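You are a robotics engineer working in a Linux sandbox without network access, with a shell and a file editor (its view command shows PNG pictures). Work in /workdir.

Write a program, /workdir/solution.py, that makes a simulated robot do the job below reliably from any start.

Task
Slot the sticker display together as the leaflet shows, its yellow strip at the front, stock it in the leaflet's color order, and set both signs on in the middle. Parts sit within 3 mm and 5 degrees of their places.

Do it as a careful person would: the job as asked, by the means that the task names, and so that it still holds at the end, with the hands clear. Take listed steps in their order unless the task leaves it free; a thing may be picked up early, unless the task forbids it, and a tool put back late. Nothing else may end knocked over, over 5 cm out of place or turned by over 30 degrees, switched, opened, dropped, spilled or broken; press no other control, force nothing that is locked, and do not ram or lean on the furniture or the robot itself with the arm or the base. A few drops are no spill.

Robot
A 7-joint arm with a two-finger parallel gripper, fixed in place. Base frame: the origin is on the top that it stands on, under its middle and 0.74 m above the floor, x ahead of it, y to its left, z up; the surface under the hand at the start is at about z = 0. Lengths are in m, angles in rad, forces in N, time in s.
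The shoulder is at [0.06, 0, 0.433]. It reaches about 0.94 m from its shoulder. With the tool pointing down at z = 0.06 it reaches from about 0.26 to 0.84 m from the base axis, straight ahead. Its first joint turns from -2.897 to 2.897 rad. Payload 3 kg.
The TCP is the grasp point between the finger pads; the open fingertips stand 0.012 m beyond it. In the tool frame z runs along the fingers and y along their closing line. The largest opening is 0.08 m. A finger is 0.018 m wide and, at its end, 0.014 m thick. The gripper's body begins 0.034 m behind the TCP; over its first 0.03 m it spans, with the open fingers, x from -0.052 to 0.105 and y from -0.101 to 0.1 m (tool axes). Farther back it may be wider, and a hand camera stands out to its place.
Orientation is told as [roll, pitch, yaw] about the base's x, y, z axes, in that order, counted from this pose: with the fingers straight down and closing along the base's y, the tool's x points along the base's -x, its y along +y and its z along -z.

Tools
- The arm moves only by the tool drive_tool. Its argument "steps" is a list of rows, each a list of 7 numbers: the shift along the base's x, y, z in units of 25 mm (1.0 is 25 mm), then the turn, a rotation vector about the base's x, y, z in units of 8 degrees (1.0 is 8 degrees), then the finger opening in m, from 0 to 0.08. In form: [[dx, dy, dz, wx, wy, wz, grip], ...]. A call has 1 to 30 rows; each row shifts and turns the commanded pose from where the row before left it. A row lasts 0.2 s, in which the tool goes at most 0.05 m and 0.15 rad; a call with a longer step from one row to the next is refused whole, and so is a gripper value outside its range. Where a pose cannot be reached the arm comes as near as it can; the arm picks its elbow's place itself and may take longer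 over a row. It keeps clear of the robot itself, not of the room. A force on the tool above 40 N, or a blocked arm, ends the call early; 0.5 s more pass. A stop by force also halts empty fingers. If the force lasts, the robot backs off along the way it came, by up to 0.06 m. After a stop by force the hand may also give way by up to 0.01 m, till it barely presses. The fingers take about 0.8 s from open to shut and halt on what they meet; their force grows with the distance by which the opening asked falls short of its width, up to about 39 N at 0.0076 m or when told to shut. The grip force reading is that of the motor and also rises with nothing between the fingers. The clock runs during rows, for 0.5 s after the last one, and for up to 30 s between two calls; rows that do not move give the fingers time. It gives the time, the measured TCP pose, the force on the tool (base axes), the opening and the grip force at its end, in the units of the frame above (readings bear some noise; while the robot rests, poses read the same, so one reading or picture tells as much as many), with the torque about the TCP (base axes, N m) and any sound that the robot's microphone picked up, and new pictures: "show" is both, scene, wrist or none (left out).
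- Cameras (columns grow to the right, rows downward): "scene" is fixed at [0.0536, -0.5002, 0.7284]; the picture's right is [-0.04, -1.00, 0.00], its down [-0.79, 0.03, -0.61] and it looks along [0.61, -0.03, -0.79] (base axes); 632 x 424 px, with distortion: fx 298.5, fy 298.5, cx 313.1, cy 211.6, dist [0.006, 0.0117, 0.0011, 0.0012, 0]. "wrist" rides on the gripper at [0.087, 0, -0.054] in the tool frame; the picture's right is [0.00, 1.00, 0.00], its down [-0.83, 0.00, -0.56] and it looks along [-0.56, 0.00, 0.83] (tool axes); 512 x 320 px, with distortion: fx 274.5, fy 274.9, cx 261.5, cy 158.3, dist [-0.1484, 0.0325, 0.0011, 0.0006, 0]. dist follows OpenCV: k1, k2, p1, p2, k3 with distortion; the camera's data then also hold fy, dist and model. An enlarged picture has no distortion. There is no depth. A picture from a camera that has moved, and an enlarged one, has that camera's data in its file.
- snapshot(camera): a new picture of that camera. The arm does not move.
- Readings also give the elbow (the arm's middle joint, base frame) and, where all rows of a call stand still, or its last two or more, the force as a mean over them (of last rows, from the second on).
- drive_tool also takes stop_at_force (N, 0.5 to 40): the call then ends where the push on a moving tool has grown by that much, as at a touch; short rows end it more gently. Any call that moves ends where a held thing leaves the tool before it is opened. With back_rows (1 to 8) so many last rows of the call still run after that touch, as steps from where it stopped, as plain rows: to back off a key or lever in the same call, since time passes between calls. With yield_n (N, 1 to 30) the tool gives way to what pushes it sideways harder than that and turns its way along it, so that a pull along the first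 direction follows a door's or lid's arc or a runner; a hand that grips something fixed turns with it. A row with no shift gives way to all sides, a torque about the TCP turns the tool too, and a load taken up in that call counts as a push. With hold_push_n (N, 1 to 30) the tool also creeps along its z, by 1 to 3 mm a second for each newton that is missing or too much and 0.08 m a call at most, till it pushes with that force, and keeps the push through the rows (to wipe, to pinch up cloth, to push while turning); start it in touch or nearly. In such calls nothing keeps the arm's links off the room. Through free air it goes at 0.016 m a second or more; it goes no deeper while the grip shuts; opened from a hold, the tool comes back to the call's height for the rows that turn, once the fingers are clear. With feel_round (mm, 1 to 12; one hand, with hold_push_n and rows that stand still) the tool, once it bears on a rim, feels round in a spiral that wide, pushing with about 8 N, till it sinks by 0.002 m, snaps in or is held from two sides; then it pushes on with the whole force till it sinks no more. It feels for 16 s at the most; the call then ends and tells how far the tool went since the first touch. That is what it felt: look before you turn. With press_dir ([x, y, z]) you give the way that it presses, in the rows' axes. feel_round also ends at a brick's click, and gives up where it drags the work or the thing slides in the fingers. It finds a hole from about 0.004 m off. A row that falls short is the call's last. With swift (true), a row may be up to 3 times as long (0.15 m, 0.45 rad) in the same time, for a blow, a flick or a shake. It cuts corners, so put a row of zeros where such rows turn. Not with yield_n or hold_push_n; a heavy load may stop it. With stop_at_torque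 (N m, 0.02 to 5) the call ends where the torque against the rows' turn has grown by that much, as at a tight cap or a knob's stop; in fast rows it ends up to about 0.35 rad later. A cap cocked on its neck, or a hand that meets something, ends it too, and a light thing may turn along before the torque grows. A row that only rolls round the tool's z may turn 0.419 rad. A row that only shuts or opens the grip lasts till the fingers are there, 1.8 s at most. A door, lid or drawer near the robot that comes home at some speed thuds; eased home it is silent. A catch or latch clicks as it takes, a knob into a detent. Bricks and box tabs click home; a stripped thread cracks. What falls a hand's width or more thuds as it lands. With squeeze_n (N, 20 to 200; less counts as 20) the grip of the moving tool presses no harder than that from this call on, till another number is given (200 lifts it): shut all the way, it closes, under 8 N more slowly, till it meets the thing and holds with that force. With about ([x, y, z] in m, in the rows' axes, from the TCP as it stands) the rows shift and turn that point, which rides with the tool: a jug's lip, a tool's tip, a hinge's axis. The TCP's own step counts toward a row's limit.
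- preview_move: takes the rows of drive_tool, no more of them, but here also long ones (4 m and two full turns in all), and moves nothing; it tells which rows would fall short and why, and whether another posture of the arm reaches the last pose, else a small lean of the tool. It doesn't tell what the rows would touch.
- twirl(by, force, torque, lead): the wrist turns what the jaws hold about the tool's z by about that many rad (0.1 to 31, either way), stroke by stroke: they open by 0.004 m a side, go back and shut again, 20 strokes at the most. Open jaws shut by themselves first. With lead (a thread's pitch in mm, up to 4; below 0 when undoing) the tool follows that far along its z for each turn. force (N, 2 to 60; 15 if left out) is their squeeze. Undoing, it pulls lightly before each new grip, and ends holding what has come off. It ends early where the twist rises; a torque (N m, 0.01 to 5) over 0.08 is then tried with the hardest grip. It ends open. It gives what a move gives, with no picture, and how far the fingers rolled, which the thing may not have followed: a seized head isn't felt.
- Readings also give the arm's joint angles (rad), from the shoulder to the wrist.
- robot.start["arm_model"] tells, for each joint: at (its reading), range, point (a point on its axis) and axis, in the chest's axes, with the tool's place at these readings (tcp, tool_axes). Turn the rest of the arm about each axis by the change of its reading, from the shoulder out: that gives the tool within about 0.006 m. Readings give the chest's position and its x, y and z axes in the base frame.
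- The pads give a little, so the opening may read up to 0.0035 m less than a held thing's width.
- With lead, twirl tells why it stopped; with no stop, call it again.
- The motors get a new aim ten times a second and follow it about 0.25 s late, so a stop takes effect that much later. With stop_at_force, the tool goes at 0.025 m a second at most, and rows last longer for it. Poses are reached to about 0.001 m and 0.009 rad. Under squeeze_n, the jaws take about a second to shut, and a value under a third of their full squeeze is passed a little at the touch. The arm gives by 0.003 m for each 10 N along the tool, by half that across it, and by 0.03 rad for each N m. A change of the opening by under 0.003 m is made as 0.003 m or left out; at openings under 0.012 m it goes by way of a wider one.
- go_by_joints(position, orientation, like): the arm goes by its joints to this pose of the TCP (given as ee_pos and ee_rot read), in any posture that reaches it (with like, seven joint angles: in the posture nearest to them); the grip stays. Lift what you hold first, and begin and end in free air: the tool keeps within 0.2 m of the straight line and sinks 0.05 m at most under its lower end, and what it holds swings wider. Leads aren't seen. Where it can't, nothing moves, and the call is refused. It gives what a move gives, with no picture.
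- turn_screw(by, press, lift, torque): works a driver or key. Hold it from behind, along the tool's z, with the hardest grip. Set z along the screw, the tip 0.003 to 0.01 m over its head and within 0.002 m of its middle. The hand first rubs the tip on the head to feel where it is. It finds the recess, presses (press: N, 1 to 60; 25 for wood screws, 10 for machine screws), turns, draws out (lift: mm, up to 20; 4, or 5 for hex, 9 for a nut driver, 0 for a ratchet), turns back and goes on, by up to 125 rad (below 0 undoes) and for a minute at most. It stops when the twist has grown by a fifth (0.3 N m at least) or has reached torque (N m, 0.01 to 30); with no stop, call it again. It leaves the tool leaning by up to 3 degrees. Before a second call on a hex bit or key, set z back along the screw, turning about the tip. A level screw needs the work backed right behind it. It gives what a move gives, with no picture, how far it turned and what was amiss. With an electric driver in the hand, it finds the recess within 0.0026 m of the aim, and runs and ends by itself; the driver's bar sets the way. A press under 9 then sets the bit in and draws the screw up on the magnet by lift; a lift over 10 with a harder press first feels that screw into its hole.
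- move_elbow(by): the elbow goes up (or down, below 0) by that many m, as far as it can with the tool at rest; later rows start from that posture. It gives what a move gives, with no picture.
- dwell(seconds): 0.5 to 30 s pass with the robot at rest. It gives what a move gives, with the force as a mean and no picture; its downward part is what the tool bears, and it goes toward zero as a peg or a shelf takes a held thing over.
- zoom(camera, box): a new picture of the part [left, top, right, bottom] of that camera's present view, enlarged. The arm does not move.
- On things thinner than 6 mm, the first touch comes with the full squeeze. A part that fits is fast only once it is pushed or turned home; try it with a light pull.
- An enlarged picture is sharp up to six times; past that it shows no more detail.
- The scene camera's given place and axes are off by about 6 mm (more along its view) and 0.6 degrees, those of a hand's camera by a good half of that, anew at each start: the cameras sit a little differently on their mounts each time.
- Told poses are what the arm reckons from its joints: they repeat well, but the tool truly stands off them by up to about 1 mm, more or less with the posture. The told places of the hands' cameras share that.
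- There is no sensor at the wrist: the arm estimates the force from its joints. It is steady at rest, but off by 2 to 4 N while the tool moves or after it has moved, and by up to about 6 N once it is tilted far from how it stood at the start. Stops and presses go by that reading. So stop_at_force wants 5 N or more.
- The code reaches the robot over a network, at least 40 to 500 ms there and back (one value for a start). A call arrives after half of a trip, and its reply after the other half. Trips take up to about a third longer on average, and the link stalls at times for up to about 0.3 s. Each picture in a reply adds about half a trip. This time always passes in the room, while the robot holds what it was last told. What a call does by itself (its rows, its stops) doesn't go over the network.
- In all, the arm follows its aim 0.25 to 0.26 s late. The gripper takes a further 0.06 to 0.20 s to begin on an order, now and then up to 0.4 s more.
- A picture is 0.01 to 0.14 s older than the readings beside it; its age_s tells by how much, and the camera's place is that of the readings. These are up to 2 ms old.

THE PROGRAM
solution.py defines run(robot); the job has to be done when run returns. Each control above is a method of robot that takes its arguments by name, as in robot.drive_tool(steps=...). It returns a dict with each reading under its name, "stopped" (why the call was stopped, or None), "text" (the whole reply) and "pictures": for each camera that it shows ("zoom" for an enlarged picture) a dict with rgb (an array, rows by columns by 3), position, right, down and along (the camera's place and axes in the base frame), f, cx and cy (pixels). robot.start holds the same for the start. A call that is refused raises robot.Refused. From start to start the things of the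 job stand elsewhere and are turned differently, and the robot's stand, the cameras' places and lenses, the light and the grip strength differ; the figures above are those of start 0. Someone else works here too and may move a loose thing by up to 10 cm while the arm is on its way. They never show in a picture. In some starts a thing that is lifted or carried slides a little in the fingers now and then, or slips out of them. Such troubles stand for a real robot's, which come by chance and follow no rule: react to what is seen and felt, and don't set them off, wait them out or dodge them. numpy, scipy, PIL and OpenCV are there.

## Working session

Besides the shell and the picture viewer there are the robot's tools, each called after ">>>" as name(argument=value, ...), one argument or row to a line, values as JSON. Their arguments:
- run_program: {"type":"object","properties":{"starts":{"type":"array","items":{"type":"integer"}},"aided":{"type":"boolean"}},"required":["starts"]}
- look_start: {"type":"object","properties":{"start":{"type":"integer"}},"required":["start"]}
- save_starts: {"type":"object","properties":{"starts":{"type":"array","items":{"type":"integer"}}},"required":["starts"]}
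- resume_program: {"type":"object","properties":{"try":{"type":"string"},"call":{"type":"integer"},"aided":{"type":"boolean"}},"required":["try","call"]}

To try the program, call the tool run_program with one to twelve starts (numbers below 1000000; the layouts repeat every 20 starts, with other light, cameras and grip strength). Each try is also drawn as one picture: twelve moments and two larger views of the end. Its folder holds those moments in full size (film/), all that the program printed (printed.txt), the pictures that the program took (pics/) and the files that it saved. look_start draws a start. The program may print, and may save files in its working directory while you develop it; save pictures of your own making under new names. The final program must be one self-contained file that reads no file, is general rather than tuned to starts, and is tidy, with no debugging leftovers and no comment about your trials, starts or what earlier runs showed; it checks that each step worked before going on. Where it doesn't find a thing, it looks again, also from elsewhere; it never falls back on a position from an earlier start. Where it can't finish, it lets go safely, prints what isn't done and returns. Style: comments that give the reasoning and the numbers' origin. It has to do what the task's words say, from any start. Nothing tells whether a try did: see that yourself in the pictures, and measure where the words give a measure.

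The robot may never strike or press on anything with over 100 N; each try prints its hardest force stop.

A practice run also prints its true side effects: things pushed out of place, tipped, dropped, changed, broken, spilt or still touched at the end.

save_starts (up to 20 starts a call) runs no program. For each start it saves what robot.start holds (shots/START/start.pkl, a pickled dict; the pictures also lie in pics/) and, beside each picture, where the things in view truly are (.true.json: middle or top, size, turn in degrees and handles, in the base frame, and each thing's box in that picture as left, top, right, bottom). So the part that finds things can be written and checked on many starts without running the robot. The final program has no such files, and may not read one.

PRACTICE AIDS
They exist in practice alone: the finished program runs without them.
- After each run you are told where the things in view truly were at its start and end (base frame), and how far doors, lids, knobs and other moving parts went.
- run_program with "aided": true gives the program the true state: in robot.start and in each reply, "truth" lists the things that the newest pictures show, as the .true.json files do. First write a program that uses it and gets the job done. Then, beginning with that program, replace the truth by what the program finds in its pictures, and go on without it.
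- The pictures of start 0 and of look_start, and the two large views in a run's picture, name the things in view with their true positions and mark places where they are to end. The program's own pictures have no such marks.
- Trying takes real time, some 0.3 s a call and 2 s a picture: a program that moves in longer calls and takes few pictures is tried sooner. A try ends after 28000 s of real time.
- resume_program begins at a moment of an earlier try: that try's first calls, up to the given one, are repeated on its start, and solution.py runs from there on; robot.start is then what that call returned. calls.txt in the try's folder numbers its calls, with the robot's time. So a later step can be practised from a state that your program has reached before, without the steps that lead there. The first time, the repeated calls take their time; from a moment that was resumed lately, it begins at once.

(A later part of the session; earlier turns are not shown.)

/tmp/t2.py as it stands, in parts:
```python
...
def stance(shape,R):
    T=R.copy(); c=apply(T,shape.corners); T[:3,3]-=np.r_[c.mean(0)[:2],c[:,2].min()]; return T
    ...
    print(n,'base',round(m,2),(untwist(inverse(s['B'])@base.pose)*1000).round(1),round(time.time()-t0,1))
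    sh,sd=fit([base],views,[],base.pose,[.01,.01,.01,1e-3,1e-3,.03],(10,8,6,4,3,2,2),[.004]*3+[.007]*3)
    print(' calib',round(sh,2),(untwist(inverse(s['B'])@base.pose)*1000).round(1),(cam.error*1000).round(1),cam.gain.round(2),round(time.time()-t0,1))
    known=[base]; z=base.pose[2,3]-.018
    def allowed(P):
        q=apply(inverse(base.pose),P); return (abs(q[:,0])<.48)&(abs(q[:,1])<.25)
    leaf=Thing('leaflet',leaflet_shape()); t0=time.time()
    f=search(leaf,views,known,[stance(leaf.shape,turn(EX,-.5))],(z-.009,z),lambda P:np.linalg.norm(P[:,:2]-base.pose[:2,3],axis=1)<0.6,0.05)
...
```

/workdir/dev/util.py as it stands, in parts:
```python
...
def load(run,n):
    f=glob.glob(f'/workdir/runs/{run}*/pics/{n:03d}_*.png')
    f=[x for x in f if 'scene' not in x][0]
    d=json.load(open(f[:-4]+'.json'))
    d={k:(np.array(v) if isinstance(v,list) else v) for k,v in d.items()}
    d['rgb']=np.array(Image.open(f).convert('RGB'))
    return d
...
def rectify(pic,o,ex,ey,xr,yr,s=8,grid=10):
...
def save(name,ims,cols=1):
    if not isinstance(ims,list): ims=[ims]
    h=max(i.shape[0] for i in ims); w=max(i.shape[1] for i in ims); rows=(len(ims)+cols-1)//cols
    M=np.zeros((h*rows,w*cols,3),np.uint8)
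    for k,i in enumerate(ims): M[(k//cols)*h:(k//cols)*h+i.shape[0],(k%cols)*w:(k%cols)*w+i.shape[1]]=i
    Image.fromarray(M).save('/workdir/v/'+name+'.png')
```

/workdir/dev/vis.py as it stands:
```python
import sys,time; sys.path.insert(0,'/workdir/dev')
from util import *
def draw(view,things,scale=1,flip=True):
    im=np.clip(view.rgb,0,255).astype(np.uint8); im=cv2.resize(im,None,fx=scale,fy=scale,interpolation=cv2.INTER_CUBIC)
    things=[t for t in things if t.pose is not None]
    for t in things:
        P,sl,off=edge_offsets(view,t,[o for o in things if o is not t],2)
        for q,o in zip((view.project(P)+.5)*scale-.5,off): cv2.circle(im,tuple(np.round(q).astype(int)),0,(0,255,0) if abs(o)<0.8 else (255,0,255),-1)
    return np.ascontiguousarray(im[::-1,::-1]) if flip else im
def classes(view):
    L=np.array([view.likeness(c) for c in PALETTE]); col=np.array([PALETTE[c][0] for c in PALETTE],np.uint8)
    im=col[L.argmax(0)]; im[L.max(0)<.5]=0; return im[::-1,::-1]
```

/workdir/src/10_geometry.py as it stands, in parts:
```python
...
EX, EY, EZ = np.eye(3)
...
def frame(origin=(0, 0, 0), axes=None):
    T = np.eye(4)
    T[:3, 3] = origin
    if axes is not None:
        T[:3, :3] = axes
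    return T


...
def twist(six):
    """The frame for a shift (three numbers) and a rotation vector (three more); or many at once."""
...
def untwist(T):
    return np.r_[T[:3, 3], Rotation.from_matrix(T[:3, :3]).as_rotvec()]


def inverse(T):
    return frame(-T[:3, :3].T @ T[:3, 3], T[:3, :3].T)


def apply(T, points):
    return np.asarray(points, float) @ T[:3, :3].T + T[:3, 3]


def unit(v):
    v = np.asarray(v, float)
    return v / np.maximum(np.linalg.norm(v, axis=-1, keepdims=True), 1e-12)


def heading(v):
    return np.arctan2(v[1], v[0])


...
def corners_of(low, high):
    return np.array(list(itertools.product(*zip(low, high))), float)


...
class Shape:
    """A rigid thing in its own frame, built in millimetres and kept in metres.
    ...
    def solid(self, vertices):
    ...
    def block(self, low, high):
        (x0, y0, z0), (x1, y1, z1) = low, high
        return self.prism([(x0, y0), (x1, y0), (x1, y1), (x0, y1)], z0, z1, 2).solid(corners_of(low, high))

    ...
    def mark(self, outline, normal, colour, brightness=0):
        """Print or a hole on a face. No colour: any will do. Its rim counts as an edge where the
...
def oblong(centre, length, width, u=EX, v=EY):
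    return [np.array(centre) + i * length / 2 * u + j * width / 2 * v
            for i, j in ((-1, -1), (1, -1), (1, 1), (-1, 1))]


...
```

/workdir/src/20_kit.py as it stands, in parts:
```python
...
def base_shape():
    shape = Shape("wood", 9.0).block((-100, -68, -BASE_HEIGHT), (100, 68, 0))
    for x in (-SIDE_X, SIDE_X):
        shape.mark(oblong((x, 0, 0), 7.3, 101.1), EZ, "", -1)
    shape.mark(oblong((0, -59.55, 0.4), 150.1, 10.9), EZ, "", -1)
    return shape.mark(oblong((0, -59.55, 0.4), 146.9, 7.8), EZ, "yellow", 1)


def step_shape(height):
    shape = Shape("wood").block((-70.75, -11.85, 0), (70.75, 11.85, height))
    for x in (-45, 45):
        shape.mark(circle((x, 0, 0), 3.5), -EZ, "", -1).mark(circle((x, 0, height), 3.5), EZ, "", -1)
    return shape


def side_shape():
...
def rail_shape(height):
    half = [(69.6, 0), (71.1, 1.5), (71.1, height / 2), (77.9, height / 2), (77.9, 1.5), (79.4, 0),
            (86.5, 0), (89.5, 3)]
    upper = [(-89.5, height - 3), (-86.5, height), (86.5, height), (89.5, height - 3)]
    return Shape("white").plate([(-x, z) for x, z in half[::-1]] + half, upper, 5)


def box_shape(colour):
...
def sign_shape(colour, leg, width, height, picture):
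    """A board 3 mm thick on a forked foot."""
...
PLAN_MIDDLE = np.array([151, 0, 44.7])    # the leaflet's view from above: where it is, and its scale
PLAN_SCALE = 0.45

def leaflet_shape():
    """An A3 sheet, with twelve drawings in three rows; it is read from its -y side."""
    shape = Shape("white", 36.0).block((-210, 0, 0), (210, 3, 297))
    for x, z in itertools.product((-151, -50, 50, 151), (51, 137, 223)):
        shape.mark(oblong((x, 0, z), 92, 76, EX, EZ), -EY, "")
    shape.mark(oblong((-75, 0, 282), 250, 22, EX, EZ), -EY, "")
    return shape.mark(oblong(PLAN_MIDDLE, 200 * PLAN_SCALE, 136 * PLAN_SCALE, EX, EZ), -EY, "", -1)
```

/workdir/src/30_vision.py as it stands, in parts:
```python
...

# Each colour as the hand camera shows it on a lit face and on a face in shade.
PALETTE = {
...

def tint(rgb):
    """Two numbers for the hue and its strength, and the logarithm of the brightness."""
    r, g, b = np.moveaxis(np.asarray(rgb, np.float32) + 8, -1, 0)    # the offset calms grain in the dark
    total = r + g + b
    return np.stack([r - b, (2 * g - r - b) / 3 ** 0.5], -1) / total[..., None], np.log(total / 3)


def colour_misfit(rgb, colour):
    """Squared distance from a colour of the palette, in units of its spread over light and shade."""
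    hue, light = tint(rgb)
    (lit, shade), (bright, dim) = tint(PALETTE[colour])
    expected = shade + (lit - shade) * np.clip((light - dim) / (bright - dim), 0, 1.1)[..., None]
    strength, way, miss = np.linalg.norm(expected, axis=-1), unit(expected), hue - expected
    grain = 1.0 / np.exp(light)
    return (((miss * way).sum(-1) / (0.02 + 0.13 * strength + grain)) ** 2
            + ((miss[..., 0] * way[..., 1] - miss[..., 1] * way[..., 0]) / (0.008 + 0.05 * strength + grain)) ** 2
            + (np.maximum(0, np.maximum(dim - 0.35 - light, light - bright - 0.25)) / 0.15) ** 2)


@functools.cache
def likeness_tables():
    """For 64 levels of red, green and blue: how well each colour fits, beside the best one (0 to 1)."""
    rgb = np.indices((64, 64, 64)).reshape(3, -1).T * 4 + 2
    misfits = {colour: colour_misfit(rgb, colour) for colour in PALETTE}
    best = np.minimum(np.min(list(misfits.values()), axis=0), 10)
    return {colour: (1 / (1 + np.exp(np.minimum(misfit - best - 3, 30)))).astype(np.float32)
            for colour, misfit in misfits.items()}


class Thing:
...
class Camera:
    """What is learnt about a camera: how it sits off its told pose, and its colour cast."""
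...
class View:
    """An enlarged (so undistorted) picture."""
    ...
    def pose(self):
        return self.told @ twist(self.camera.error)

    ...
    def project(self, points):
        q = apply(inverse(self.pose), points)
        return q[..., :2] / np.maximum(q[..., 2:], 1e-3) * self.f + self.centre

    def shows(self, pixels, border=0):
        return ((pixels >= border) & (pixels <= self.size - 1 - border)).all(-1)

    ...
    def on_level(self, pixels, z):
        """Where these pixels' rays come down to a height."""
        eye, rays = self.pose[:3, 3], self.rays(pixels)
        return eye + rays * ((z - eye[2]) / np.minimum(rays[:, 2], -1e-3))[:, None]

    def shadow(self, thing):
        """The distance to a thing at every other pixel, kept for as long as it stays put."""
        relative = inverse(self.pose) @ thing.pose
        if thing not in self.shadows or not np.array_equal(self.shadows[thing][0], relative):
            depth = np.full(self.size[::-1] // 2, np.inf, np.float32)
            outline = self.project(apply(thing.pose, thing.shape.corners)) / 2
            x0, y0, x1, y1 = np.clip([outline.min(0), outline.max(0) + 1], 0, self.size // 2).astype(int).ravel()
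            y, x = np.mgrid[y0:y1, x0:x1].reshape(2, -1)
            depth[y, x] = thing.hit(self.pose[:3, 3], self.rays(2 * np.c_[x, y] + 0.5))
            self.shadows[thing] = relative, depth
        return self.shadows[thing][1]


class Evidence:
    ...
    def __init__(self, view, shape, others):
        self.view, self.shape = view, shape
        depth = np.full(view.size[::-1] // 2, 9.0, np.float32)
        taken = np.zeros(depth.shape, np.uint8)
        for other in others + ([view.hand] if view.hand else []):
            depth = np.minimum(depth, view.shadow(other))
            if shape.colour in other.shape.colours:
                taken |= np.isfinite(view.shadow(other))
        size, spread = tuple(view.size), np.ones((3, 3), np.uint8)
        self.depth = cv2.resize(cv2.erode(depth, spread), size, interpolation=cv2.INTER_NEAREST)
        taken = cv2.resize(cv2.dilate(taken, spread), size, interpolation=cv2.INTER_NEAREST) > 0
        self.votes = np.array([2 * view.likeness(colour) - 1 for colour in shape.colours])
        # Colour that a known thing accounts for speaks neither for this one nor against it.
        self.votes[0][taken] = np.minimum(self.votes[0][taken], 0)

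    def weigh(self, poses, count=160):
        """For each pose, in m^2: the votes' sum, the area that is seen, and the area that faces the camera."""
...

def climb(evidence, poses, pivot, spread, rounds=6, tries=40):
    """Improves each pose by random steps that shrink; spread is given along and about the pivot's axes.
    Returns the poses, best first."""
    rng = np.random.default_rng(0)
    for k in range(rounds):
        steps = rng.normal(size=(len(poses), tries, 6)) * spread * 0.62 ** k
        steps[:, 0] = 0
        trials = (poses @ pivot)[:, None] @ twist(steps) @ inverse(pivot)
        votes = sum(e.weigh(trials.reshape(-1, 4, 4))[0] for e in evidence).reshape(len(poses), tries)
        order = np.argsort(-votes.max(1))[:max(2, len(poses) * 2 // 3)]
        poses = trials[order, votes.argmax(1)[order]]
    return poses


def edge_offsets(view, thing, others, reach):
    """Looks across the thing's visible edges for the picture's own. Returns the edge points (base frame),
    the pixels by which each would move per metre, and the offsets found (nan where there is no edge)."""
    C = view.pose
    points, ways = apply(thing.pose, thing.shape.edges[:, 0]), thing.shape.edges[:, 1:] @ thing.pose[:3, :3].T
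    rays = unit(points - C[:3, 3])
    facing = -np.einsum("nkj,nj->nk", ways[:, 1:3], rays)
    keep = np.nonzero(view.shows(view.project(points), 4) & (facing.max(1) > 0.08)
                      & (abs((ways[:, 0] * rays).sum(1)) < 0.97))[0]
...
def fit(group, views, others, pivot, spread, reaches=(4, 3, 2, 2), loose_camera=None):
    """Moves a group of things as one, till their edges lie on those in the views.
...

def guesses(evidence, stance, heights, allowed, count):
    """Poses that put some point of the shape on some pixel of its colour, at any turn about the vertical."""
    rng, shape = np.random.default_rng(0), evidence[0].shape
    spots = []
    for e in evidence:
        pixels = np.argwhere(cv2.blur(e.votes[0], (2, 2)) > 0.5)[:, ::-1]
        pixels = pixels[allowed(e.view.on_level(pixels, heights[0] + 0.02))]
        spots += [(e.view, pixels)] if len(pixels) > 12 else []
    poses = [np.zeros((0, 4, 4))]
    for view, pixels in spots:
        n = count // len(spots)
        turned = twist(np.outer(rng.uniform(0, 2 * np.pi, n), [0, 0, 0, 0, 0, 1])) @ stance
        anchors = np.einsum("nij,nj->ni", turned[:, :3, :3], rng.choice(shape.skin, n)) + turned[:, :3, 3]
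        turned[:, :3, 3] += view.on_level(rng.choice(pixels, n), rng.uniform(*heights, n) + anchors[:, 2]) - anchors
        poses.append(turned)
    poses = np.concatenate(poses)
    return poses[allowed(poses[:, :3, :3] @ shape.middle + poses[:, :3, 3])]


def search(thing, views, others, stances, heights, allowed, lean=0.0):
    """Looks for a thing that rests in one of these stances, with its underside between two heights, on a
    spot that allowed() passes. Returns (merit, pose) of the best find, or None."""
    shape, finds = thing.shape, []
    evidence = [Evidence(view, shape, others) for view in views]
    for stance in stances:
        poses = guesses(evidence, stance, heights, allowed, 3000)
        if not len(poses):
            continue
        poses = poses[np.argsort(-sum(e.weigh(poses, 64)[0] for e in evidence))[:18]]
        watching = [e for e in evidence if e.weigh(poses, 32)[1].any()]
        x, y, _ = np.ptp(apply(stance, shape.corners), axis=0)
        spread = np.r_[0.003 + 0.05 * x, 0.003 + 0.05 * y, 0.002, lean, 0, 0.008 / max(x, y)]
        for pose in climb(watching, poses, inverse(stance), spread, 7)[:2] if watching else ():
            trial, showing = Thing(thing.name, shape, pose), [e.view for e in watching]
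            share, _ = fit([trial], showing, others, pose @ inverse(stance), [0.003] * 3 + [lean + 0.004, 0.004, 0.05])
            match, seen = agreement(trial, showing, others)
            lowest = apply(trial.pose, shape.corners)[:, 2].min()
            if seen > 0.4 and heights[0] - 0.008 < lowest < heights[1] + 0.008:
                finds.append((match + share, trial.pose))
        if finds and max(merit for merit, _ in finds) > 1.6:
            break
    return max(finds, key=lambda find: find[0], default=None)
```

```bash
cd /workdir && python3 - <<'EOF'
s=open('/workdir/src/30_vision.py').read()
i=s.index('def guesses('); j=s.index('def search(')
s=s[:i]+'''def guesses(evidence, stance, heights, allowed, count):
    """Poses that lay some level edge of the shape along some bit of the outline of its colour."""
    rng, shape = np.random.default_rng(0), evidence[0].shape
    places, ways = apply(stance, shape.edges[:, 0]), shape.edges[:, 1] @ stance[:3, :3].T
    level = np.nonzero((abs(ways[:, 2]) < 0.01) & ~shape.edges[:, 4].any(1))[0]
    outlines = []
    for e in evidence:
        patch = cv2.morphologyEx((e.votes[0] > 0.1).astype(np.uint8), cv2.MORPH_OPEN, np.ones((2, 2), np.uint8))
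        lines = [c[:, 0] for c in cv2.findContours(patch, cv2.RETR_LIST, cv2.CHAIN_APPROX_NONE)[0] if len(c) > 24]
        chords = np.concatenate([np.c_[c, np.roll(c, 14, 0)] for c in lines] + [np.zeros((0, 4))]).reshape(-1, 2, 2)
        chords = chords[e.view.shows(chords, 2).all(1) & allowed(e.view.on_level(chords[:, 0], heights[0] + 0.02))]
        outlines += [(e.view, chords)] if len(chords) else []
    poses = [np.zeros((0, 4, 4))]
    for view, chords in outlines:
        n = count // len(outlines)
        edge, chord = rng.choice(level, n), rng.choice(chords, n)
        a, b = (view.on_level(chord[:, k], z) for z in [rng.uniform(*heights, n) + places[edge, 2]] for k in (0, 1))
        yaw = heading((b - a).T) - heading(ways[edge].T) + np.pi * rng.integers(2, size=n)
        turned = twist(np.outer(yaw, [0, 0, 0, 0, 0, 1]))
        turned[:, :3, 3] = (a + b) / 2 - np.einsum("nij,nj->ni", turned[:, :3, :3], places[edge])
        poses.append(turned @ stance)
    poses = np.concatenate(poses)
    return poses[allowed(poses[:, :3, :3] @ shape.middle + poses[:, :3, 3])]


'''+s[j:]
open('/workdir/src/30_vision.py','w').write(s)
s=open('/workdir/src/20_kit.py').read()
i=s.index('def leaflet_shape')
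s=s[:i]+'''def leaflet_shape():
    """An A3 sheet, with twelve drawings in three rows; it is read from its -y side."""
    shape = Shape("white", 36.0).block((-210, 0, 0), (210, 3, 297))
    for x, z in itertools.product((-151, -50, 50, 151), (45, 131, 217)):
        shape.mark(oblong((x, 0, z), 70, 54, EX, EZ), -EY, "")
    shape.mark(oblong(PLAN_MIDDLE, 200 * PLAN_SCALE, 136 * PLAN_SCALE, EX, EZ), -EY, "wood", -1)
    return shape.mark(oblong(PLAN_MIDDLE, 179 * PLAN_SCALE, 84 * PLAN_SCALE, EX, EZ), -EY, "")


def mat_shape():
    return Shape("mat", 100.0).block((-380, -180, -1), (380, 180, 0))


def table_shape():
    """The wood round the mat, in the mat's frame."""
    shape = Shape("wood", 1e5)
    for side in (-1, 1):
        shape.solid(corners_of((side * 378, -2000, -2), (side * 2000, 2000, -1)))
        shape.solid(corners_of((-2000, side * 178, -2), (2000, side * 2000, -1)))
    return shape


'''
open('/workdir/src/20_kit.py','w').write(s)
s=open('/workdir/src/30_vision.py').read()
s=s.replace('''            outline = self.project(apply(thing.pose, thing.shape.corners)) / 2
''','''            outline = self.project(apply(thing.pose, thing.shape.corners)) / 2
            if apply(relative, thing.shape.corners)[:, 2].min() < 0:    # it reaches behind the camera
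                outline = np.array([(0, 0), self.size])
''')
s=s.replace("if shape.colour in other.shape.colours:","if shape.colour in other.shape.colours:")
open('/workdir/src/30_vision.py','w').write(s)
s=open('/tmp/t2.py').read()
s=s.replace("    leaf=Thing(","""    mat=Thing('mat',mat_shape()); t0=time.time()
    f=search(mat,views,known,[stance(mat.shape,np.eye(4))],(z-.002,z),lambda P:np.linalg.norm(P[:,:2]-base.pose[:2,3],axis=1)<0.6)
    mat.pose=f[1]; print(' mat',round(f[0],2),(untwist(inverse(base.pose)@mat.pose)*1000).round(1),round(time.time()-t0,1))
    known.append(Thing('table',table_shape(),mat.pose))
    leaf=Thing(""")
open('/tmp/t2.py','w').write(s)
EOF
time python3 /tmp/t2.py 010_start15 010_start21 010_start31
```

```text
010_start15 base 1.77 [-0.9  0.9 -1.3 -0.1  2.   7. ] 0.6
 calib 0.95 [ 0.1  0.1 -0.3 -0.2  1.5  0.5] [ 0.1 -2.7 -1.4 -8.5 -2.2  6.7] [1.07 0.97 0.96] 1.0
 mat 1.21 [ 5.0000e-01  1.9800e+01 -1.8400e+01  1.4000e+00  2.7000e+00 -3.1414e+03] 0.5
 leaf 1.4 [-3.000e-01  1.998e+02 -1.990e+01 -5.259e+02 -2.200e+00 -1.200e+00] 0.6
  header 1.45 e-1.0 0.6s | high 1.55 e0.3 0.4s | low 1.86 e0.8 0.3s | stepped 1.38 e0.3 0.5s | back 1.48 e0.6 0.4s | slotted 1.19 e16.2 0.3s | red 1.56 e0.7 2.1s | orange 1.44 e0.8 1.6s | yellow 1.52 e0.6 1.7s | green 1.56 e0.6 1.7s | teal 1.67 e0.4 0.6s | blue 1.64 e0.6 0.5s | purple 1.74 e0.8 0.5s | pink 1.71 e0.8 0.5s | brown 1.62 e-1.0 0.4s | rs 1.38 e-1.0 0.6s | stepped 1.45 e0.6 0.5s | slotted 1.45 e12.0 0.4s | slotted 1.45 e0.1 0.4s
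010_start21 base 1.69 [ 0.6 -3.2 -3.4 -0.2  2.5  4.5] 0.2
 calib 0.88 [ 1.   0.4  6.9 -0.2  2.6  0.7] [ 2.6  3.  -9.5 -4.7  0.6  9.2] [1.05 1.01 0.95] 0.7
 mat 1.07 [-6.0000e-01  1.9900e+01 -1.9700e+01 -6.9000e+00 -4.1000e+00  3.1406e+03] 0.6
 leaf 1.35 [ 4.000e-01  1.991e+02 -2.140e+01 -5.135e+02 -1.500e+00  5.200e+00] 0.7
  header 1.29 e-1.0 0.6s | high 1.31 e7.3 0.4s | low 1.59 e7.4 0.4s | stepped 1.24 e14.5 0.5s | back 1.36 e7.7 0.5s | slotted 1.35 e7.2 0.4s | red 1.34 e7.3 2.3s | orange 1.29 e5.7 1.8s | yellow 1.36 e5.1 2.0s | green 1.40 e8.4 1.8s | teal 1.36 e5.6 1.8s | blue 1.25 e6.5 2.2s | purple 1.51 e7.3 1.9s | pink 1.56 e7.6 2.0s | brown 1.49 e-1.0 2.4s | rs 1.18 e-1.0 0.6s | stepped 1.08 e10.3 0.6s | slotted 1.36 e6.9 0.5s | slotted 1.13 e21.1 0.5s
010_start31 base 1.8 [-1.2  1.5  2.7  0.5  1.4  1.3] 0.2
 calib 0.97 [-0.8 -1.  -0.6 -0.2  2.1  1.1] [-0.  -2.4  3.5 -3.3 -5.5 -1.1] [0.99 1.02 0.99] 0.7
 mat 1.31 [ 4.0000e-01  1.9600e+01 -1.8500e+01 -1.2000e+00 -1.9000e+00  3.1412e+03] 0.6
 leaf 1.53 [-4.000e-01  1.998e+02 -2.090e+01 -5.242e+02 -2.900e+00 -2.700e+00] 0.7
  header 1.51 e-1.0 0.6s | high 1.58 e1.7 0.4s | low 1.83 e2.1 0.4s | stepped 1.39 e1.4 0.5s | back 1.58 e1.6 0.5s | slotted 1.56 e1.5 0.4s | red 1.58 e1.9 1.8s LY | orange 1.59 e1.7 2.1s | yellow 1.74 e1.9 0.5s | green 1.67 e1.3 0.5s | teal 1.68 e1.6 0.5s | blue 1.65 e1.8 0.6s | purple 1.74 e1.4 0.5s | pink 1.54 e1.7 1.9s | brown 1.62 e-1.0 0.7s | rs 1.49 e-1.0 0.6s | stepped 1.41 e1.5 0.5s | slotted 1.53 e1.1 0.5s | slotted 1.50 e1.3 0.5s
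real	1m0.048s
user	1m14.510s
sys	0m0.848s
```

```bash
cd /workdir && python3 - <<'EOF'
s=open('/workdir/src/30_vision.py').read()
i=s.index('def climb('); j=s.index('def edge_offsets(')
s=s[:i]+'''def climb(evidence, poses, pivot, spread, rounds=12, tries=40):
    """Improves each pose by random steps, dropping the worst as it goes; returns the rest, best first.
    The spread is given along and about the pivot's axes."""
    rng = np.random.default_rng(0)
    for k in range(rounds):
        # Each step is of its own size and leaves some axes alone, or the weak axes would never settle.
        size = 0.88 ** k * 10 ** rng.uniform(-0.7, 0.2, (len(poses), tries, 1))
        steps = rng.normal(size=(len(poses), tries, 6)) * spread * size * (rng.random((len(poses), tries, 6)) < 0.45)
        steps[:, 0] = 0
        trials = (poses @ pivot)[:, None] @ twist(steps) @ inverse(pivot)
        votes = sum(e.weigh(trials.reshape(-1, 4, 4))[0] for e in evidence).reshape(len(poses), tries)
        order = np.argsort(-votes.max(1))[:max(2, len(poses) * 3 // 4)]
        poses = trials[order, votes.argmax(1)[order]]
    return poses


'''+s[j:]
s=s.replace("inverse(stance), spread, 7)[:2]","inverse(stance), spread)")
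open('/workdir/src/30_vision.py','w').write(s)
s=open('/tmp/t2.py').read()
s=s.replace("[.004]*3+[.007]*3)","[.004]*3+[.007]*3)\n    base.pose=s['B'].copy(); sh,sd=fit([base],views,[],base.pose,[.01,.01,.0003,1e-4,1e-4,.03],(12,10,8,6,4,3,2,2),[.004]*3+[.007]*3)")
open('/tmp/t2.py','w').write(s)
EOF
export OMP_NUM_THREADS=1; time python3 /tmp/t2.py | grep -v -E "^ (calib|mat|leaf)" | sed 's/ [0-9.]*s//g'
```

```text
009_start2 base 1.77 [ 2.1 -2.5 -2.4  0.1 -1.   5. ] 0.6
  header 1.23 e-1.0 | high 1.61 e0.6 | low 1.85 e0.4 |tepped 1.40 e0.6 | back 1.59 e0.8 |lotted 1.58 e0.5 | red 1.71 e0.7 | orange 1.61 e0.9 | yellow 1.67 e0.6 | green 1.73 e0.4 | teal 1.64 e0.9 | blue 1.71 e1.0 | purple 1.75 e0.7 | pink 1.74 e0.8 | brown 1.59 e-1.0 | rs 1.37 e-1.0 |tepped 1.45 e0.5 |lotted 1.49 e0.5 |lotted 1.53 e0.6
010_start15 base 1.77 [-0.9  0.9 -1.3 -0.1  2.   6.9] 0.2
  header 1.45 e-1.0 | high 1.54 e0.3 | low 1.86 e0.8 |tepped 1.37 e0.4 | back 1.46 e0.7 |lotted 1.46 e0.2 | red 1.55 e0.4 | orange 1.44 e0.6 | yellow 1.52 e1.0 | green 1.56 e0.7 | teal 1.67 e0.5 | blue 1.64 e0.5 | purple 1.75 e0.7 | pink 1.72 e0.8 | brown 1.61 e-1.0 | rs 1.39 e-1.0 |tepped 1.46 e0.4 |lotted 1.61 e1.0 |lotted 1.41 e1.0
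010_start21 base 1.69 [ 0.5 -3.2 -3.2 -0.2  2.8  4.5] 0.2
  header 1.36 e-1.0 | high 1.50 e3.4 | low 1.76 e2.8 |tepped 1.31 e2.7 | back 1.43 e3.0 |lotted 1.43 e3.6 | red 1.37 e2.0 | orange 1.31 e1.6 | yellow 1.40 e1.4 | green 1.50 e1.7 | teal 1.35 e1.7 | blue 1.32 e1.9 | purple 1.55 e2.1 | pink 1.58 e2.1 | brown 1.33 e-1.0 | rs 1.22 e-1.0 |tepped 1.20 e7.0 |lotted 1.44 e3.4 |lotted 1.37 e2.9
010_start27 base 1.77 [-0.9 -5.3  5.3 -0.2 -0.2  0.1] 0.2
  header 1.22 e-1.0 | high 1.59 e1.5 | low 1.67 e1.1 |tepped 1.26 e1.1 | back 1.54 e1.2 |lotted 1.48 e1.1 | red 1.57 e0.8 | orange 1.55 e1.0 LY | yellow 1.67 e1.4 | green 1.71 e0.5 | teal 1.57 e1.0 | blue 1.49 e1.1 | purple 1.69 e1.1 | pink 1.75 e1.5 | brown 1.45 e-1.0 | rs 1.41 e-1.0 |tepped 1.30 e1.0 |lotted 1.48 e1.1 |lotted 1.53 e1.0
010_start28 base 1.77 [-0.  -0.7 -2.3 -0.2  1.   3.7] 0.2
  header 1.39 e-1.0 | high 1.57 e1.3 | low 1.82 e1.6 |tepped 1.37 e1.2 | back 1.57 e1.2 |lotted 1.57 e1.2 | red 1.71 e1.1 | orange 1.58 e0.6 | yellow 1.57 e0.9 | green 1.70 e0.9 | teal 1.57 e1.7 | blue 1.67 e1.1 | purple 1.78 e1.3 | pink 1.81 e0.9 | brown 1.67 e-1.0 | rs 1.41 e-1.0 |tepped 1.42 e1.2 |lotted 1.56 e1.0 |lotted 1.61 e1.1
010_start30 base 1.79 [-0.   3.4  0.8 -0.1 -0.5 -4. ] 0.2
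  header 1.49 e-1.0 | high 1.58 e1.0 | low 1.86 e0.8 |tepped 1.42 e0.4 | back 1.53 e0.4 |lotted 1.51 e0.5 | red 1.62 e1.1 | orange 1.44 e0.9 | yellow 1.50 e0.1 | green 1.67 e1.0 | teal 1.51 e2.8 LY | blue 1.58 e1.4 | purple 1.66 e0.7 | pink 1.67 e1.6 | brown 1.42 e-1.0 | rs 1.41 e-1.0 |tepped 1.16 e5.5 |lotted 1.52 e0.8 |lotted 1.57 e0.8
010_start31 base 1.8 [-1.2  1.5  2.7  0.4  1.3  1.2] 0.2
  header 1.51 e-1.0 | high 1.57 e1.7 | low 1.84 e2.1 |tepped 1.38 e1.5 | back 1.58 e1.6 |lotted 1.57 e1.5 | red 1.59 e1.7 LY | orange 1.61 e1.7 | yellow 1.73 e1.9 | green 1.68 e1.2 | teal 1.69 e1.4 | blue 1.64 e1.8 | purple 1.73 e1.6 | pink 1.54 e1.6 | brown 1.62 e-1.0 | rs 1.48 e-1.0 |tepped 1.41 e1.5 |lotted 1.55 e1.2 |lotted 1.51 e1.4
010_start33 base 1.81 [ 0.9 -1.3  3.5 -0.6 -0.4 -2.1] 0.2
  header 1.41 e-1.0 | high 1.57 e1.1 | low 1.82 e0.9 |tepped 1.36 e1.0 | back 1.58 e1.3 |lotted 1.60 e1.2 | red 1.65 e0.8 | orange 1.40 e1.2 | yellow 1.62 e0.4 | green 1.48 e0.7 | teal 1.50 e0.8 | blue 1.58 e1.1 | purple 1.66 e1.1 LY | pink 1.72 e0.3 | brown 1.56 e-1.0 | rs 1.30 e-1.0 |tepped 1.39 e0.5 |lotted 1.59 e1.7 |lotted 1.48 e1.2
010_start37 base 1.76 [-0.1 -3.8  0.1 -0.1  0.7 -6. ] 0.2
  header 1.24 e-1.0 | high 1.41 e2.3 | low 1.86 e2.2 |tepped 1.22 e8.1 | back 1.52 e2.2 |lotted 1.53 e2.2 | red 1.40 e2.3 | orange 1.45 e2.0 | yellow 1.48 e2.5 | green 1.41 e2.4 | teal 1.55 e2.3 | blue 1.47 e2.3 | purple 1.66 e2.3 | pink 1.60 e2.3 | brown 1.42 e-1.0 | rs 1.26 e-1.0 |tepped 1.18 e4.9 |lotted 1.46 e2.1 |lotted 1.54 e2.1
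real	3m2.741s
user	3m2.045s
sys	0m1.947s
```

```bash
cd /workdir && cat > /tmp/t3.py <<'EOF'
exec(open('dev/vis.py').read())
exec(''.join(open(f'src/{f}.py').read() for f in ('10_geometry','20_kit','30_vision','40_arm')))
S=pickle.load(open('/tmp/surveys.pkl','rb')); F=pickle.load(open('/tmp/found.pkl','rb'))
SH={'base':base_shape(),'leaflet':leaflet_shape(),'header':sign_shape('amber',16,130,81,(53,94,30)),'high step':step_shape(48),'low step':step_shape(24),'stepped side':side_shape(),'back panel':rail_shape(46),'slotted rail':rail_shape(22)}
for c in BOX_COLOURS: SH[c+' sticker box']=box_shape(c)
SH['rs']=sign_shape('red',10,36,31,(22.5,10,10)); SH['table']=mat_shape()
D={}
for n,(err,gain,th) in F.items():
    cam=Camera(); cam.error,cam.gain=err,gain; things=[Thing(k,SH[k],T) for k,T in th]
    for p in S[n]['views'][1:]:
        v=View(p,cam); eye=v.pose[:3,3]; img=cv2.GaussianBlur(v.rgb,(0,0),.6)*gain
        dep=np.array([v.shadow(t) for t in things]); ids=np.where(np.isfinite(dep.min(0)),dep.argmin(0),99).astype(np.uint8); ids[-8:]=98
        core=cv2.erode(ids,np.ones((3,3)))==cv2.dilate(ids,np.ones((3,3)))
        for k,t in enumerate(things):
            i=np.nonzero(t.shape.paints!='')[0]; P=apply(t.pose,t.shape.specks[i,0]); N=t.shape.specks[i,1]@t.pose[:3,:3].T
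            c=(unit(eye-P)*N).sum(1); uv=np.round(v.project(P)).astype(int); ok=v.shows(uv,2)&(np.random.rand(len(P))<c*.4)
            i,P,uv=i[ok],P[ok],uv[ok]
            ok=core[uv[:,1]//2,uv[:,0]//2]&(ids[uv[:,1]//2,uv[:,0]//2]==k)
            if 'side' in t.name or 'rail' in t.name or 'panel' in t.name: ok&=t.shape.specks[i,0,2]>0.014
            i,uv=i[ok],uv[ok]
            for c in set(t.shape.paints[i]):
                m=t.shape.paints[i]==c; key=c if c==t.shape.colour and t.name not in('leaflet','base') else c+'@'+('box' if 'box' in t.name else t.name)
                D.setdefault(key,[]).append(img[uv[m,1],uv[m,0]])
D={k:np.concatenate(v) for k,v in D.items()}; pickle.dump(D,open('/tmp/pix.pkl','wb'))
EOF
python3 /tmp/t3.py; cat > /tmp/t4.py <<'EOF'
exec(open('dev/vis.py').read())
exec(''.join(open(f'src/{f}.py').read() for f in ('10_geometry','20_kit','30_vision','40_arm')))
D=pickle.load(open('/tmp/pix.pkl','rb')); T=likeness_tables()
for k,X in sorted(D.items()):
    h,l=tint(X); q=np.minimum(X/4,63).astype(int); idx=(q[:,0]*64+q[:,1])*64+q[:,2]
    own=k.split('@')[0]; conf={c:(T[c][idx]>.5).mean() for c in T}
    print(k,len(X),'own %.2f'%conf[own],{c:round(float(v),2) for c,v in conf.items() if v>.08 and c!=own})
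    if '-v' in sys.argv:
      for lo,hi in ((2,20),(35,55),(85,99)):
        m=(l>np.percentile(l,lo))&(l<np.percentile(l,hi)); print('     ',np.median(X[m],0).round().astype(int),np.median(h[m],0).round(2),(np.diff(np.percentile(h[m],[16,84],axis=0),axis=0)[0]/2).round(3),end='')
      print()
EOF
python3 /tmp/t4.py -v
```

```text
amber 9451 own 1.00 {'yellow': 0.62}
      [88 63  4] [0.47 0.1 ] [0.024 0.018]      [116  85   8] [0.46 0.11] [0.027 0.013]      [147 110  18] [0.43 0.1 ] [0.034 0.015]
blue 3898 own 0.94 {}
      [ 4 32 75] [-0.53 -0.07] [0.051 0.015]      [ 21  58 118] [-0.45 -0.06] [0.097 0.011]      [ 46  94 178] [-0.39 -0.06] [0.018 0.003]
brown 3458 own 0.94 {'wood': 0.1, 'orange': 0.44}
      [46 22  4] [ 0.45 -0.04] [0.056 0.014]      [79 45 23] [ 0.35 -0.03] [0.084 0.013]      [120  78  55] [ 0.25 -0.04] [0.087 0.018]
green 3360 own 0.96 {}
      [ 7 59 14] [-0.06  0.54] [0.053 0.084]      [30 95 36] [-0.02  0.41] [0.041 0.097]      [ 65 151  70] [-0.01  0.32] [0.017 0.025]
mat 18982 own 0.97 {}
      [40 53 70] [-0.17 -0.01] [0.027 0.007]      [ 65  80 101] [-0.13 -0.01] [0.012 0.004]      [ 95 112 137] [-0.12 -0.01] [0.01  0.004]
mint 6253 own 0.98 {}
      [32 60 45] [-0.08  0.15] [0.039 0.02 ]      [60 90 73] [-0.05  0.11] [0.015 0.011]      [120 159 136] [-0.04  0.08] [0.012 0.006]
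orange 3084 own 0.95 {'brown': 0.08}
      [109  56   4] [ 0.55 -0.01] [0.04  0.014]      [178  95  21] [ 0.5  -0.02] [0.07  0.007]      [249 134  50] [ 0.44 -0.04] [0.038 0.008]
pink 3466 own 0.99 {}
      [94 43 67] [ 0.11 -0.19] [0.069 0.039]      [141  82 107] [ 0.11 -0.15] [0.039 0.037]      [237 141 168] [ 0.13 -0.13] [0.011 0.006]
purple 3508 own 0.97 {}
      [38  8 64] [-0.19 -0.38] [0.056 0.04 ]      [ 74  39 103] [-0.11 -0.26] [0.04  0.084]      [142  88 180] [-0.09 -0.2 ] [0.009 0.023]
red 10787 own 0.96 {}
      [73  2  4] [ 0.67 -0.4 ] [0.054 0.025]      [96  5  5] [ 0.7  -0.41] [0.068 0.036]      [193  46  39] [ 0.52 -0.27] [0.056 0.029]
teal 3326 own 0.95 {}
      [ 4 63 60] [-0.37  0.24] [0.042 0.032]      [ 22 101  98] [-0.32  0.21] [0.099 0.05 ]      [ 39 153 144] [-0.29  0.2 ] [0.026 0.017]
white 6991 own 1.00 {}
      [95 94 84] [0.04 0.02] [0.021 0.004]      [123 122 110] [0.03 0.02] [0.012 0.005]      [219 205 183] [0.05 0.01] [0.01  0.005]
white@box 5096 own 0.73 {'mat': 0.14, 'wood': 0.19, 'mint': 0.17, 'pink': 0.09}
      [84 80 77] [ 0.03 -0.01] [0.085 0.052]      [120 114 109] [ 0.03 -0.  ] [0.056 0.02 ]      [186 176 170] [0.03 0.  ] [0.031 0.019]
white@leaflet 5341 own 0.93 {'mint': 0.1}
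      [104  97  85] [0.05 0.01] [0.054 0.007]      [148 145 135] [0.03 0.01] [0.019 0.004]      [201 194 182] [0.03 0.01] [0.013 0.004]
wood 18240 own 1.00 {'amber': 0.14}
      [52 40 11] [0.32 0.07] [0.039 0.012]      [97 81 48] [0.2  0.04] [0.031 0.007]      [200 166 116] [0.16 0.02] [0.013 0.005]
wood@base 35094 own 1.00 {'brown': 0.26}
      [152 115  72] [0.22 0.01] [0.019 0.005]      [180 138  91] [0.2  0.01] [0.013 0.005]      [212 166 116] [0.18 0.  ] [0.013 0.006]
wood@leaflet 603 own 0.79 {'amber': 0.62, 'orange': 0.37, 'yellow': 0.28, 'brown': 0.41}
      [73 52 18] [0.34 0.04] [0.048 0.028]      [94 69 29] [0.31 0.03] [0.047 0.018]      [118  93  51] [0.24 0.02] [0.099 0.054]
yellow 3287 own 0.97 {'amber': 0.44}
      [102  87   5] [0.45 0.17] [0.056 0.029]      [146 122  14] [0.44 0.16] [0.096 0.037]      [239 201  48] [0.38 0.13] [0.018 0.01 ]
yellow@base 1719 own 1.00 {}
      [177 157  26] [0.39 0.16] [0.056 0.031]      [221 196  34] [0.4  0.17] [0.05 0.02]      [244 223  61] [0.33 0.15] [0.036 0.018]
```

```bash
cd /workdir && python3 - <<'EOF'
s=open('/workdir/src/30_vision.py').read()
i=s.index('# Each colour as the hand'); j=s.index('def tint(')
s=s[:i]+'''# Each colour as the hand camera shows it in shade, in half light and in full light.
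PALETTE = {
    "mat": ((27, 39, 56), (65, 80, 101), (95, 112, 137)),
    "wood": ((52, 40, 11), (102, 82, 48), (200, 161, 114)),
    "white": ((86, 84, 78), (123, 120, 110), (215, 204, 185)),
    "mint": ((30, 58, 44), (60, 90, 73), (140, 180, 154)),
    "amber": ((88, 63, 4), (116, 85, 8), (205, 148, 36)),
    "red": ((73, 2, 4), (105, 7, 7), (193, 46, 39)),
    "orange": ((109, 56, 4), (178, 95, 21), (249, 134, 50)),
    "yellow": ((102, 87, 5), (146, 123, 12), (239, 204, 48)),
    "green": ((7, 59, 14), (30, 95, 36), (65, 151, 70)),
    "teal": ((4, 63, 60), (22, 101, 98), (39, 153, 144)),
    "blue": ((4, 32, 75), (21, 58, 118), (46, 94, 178)),
    "purple": ((38, 8, 64), (74, 39, 103), (142, 88, 180)),
    "pink": ((94, 43, 67), (141, 82, 107), (237, 141, 168)),
    "brown": ((46, 22, 4), (79, 45, 23), (120, 78, 55)),
}


'''+s[j:]
i=s.index('    (lit, shade), (bright'); j=s.index('@functools.cache')
s=s[:i]+'''    hues, lights = tint(PALETTE[colour])
    expected = np.stack([np.interp(light, lights, h) for h in hues.T], -1)
    strength, way, miss = np.linalg.norm(expected, axis=-1), unit(expected), hue - expected
    grain = 0.9 / np.exp(light)
    return (((miss * way).sum(-1) / (0.02 + 0.1 * strength + grain)) ** 2
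            + ((miss[..., 0] * way[..., 1] - miss[..., 1] * way[..., 0]) / (0.008 + 0.035 * strength + grain)) ** 2
            + (np.maximum(0, np.maximum(lights[0] - 0.25 - light, light - lights[2] - 0.2)) / 0.15) ** 2)


'''+s[j:]
s=s.replace("np.minimum(np.min(list(misfits.values()), axis=0), 10)","np.minimum(np.min(list(misfits.values()), axis=0), 12)")
open('/workdir/src/30_vision.py','w').write(s)
EOF
python3 /tmp/t4.py; cat > /tmp/t5.py <<'EOF'
exec(open('dev/vis.py').read())
s=pickle.load(open('runs/011_start15/survey.pkl','rb'))
im=s['leaf'][0]['rgb']; a=cv2.resize(im[225:320,50:200][::-1,::-1],None,fx=6,fy=6,interpolation=cv2.INTER_CUBIC); b=cv2.resize(im[225:320,320:470][::-1,::-1],None,fx=6,fy=6,interpolation=cv2.INTER_CUBIC)
save('a',[b,a],2)
EOF
python3 /tmp/t5.py
```

```text
amber 9451 own 1.00 {'yellow': 0.44}
blue 3898 own 0.93 {'mat': 0.08}
brown 3458 own 0.97 {'wood': 0.08, 'orange': 0.17}
green 3360 own 0.95 {}
mat 18982 own 0.97 {}
mint 6253 own 0.99 {}
orange 3084 own 0.94 {}
pink 3466 own 0.99 {}
purple 3508 own 0.98 {}
red 10787 own 0.96 {}
teal 3326 own 0.95 {}
white 6991 own 1.00 {}
white@box 5096 own 0.72 {'mat': 0.14, 'wood': 0.16, 'mint': 0.13, 'brown': 0.08}
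white@leaflet 5341 own 0.94 {}
wood 18240 own 1.00 {}
wood@base 35094 own 1.00 {'brown': 0.15}
wood@leaflet 603 own 0.84 {'amber': 0.38, 'orange': 0.11, 'yellow': 0.16, 'brown': 0.23}
yellow 3287 own 0.96 {'amber': 0.32}
yellow@base 1719 own 1.00 {}
```

View /workdir/v/a.png

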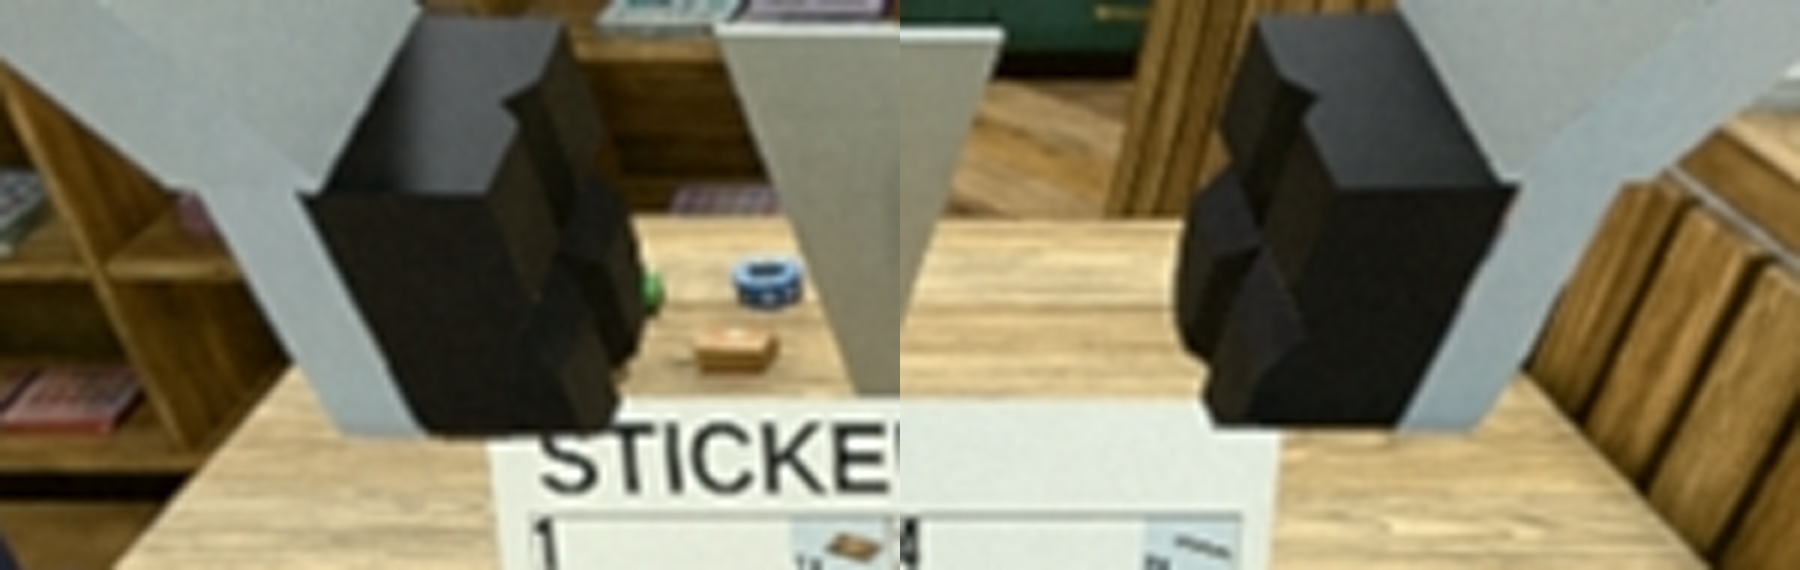

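```bash
cd /workdir && cat > /tmp/t5.py <<'EOF'
exec(open('dev/vis.py').read())
exec(''.join(open(f'src/{f}.py').read() for f in ('10_geometry','20_kit','30_vision','40_arm')))
s=pickle.load(open('runs/011_start15/survey.pkl','rb')); B,cam=pickle.load(open('/tmp/c15b.pkl','rb'))
S=pickle.load(open('/tmp/surveys.pkl','rb')); F=pickle.load(open('/tmp/found.pkl','rb'))
ims=[]
for p,err,c in [(s['leaf'][0],cam,s['cam'])]+[(S[n]['views'][0],F[n][0],S[n]['cam']) for n in ('009_start2','010_start28','010_start30','010_start33','010_start31')]:
    C=c@twist(err); q=dict(p); q.update(position=C[:3,3],right=C[:3,0],down=C[:3,1],along=C[:3,2])
    for sg in (1,-1): ims.append(rectify(q,(0.009,sg*0.04,0),sg*EY,EZ,(-5,25),(-15,16),12,5))
save('a',ims,6)
EOF
python3 /tmp/t5.py
```

```text
(no output)
```

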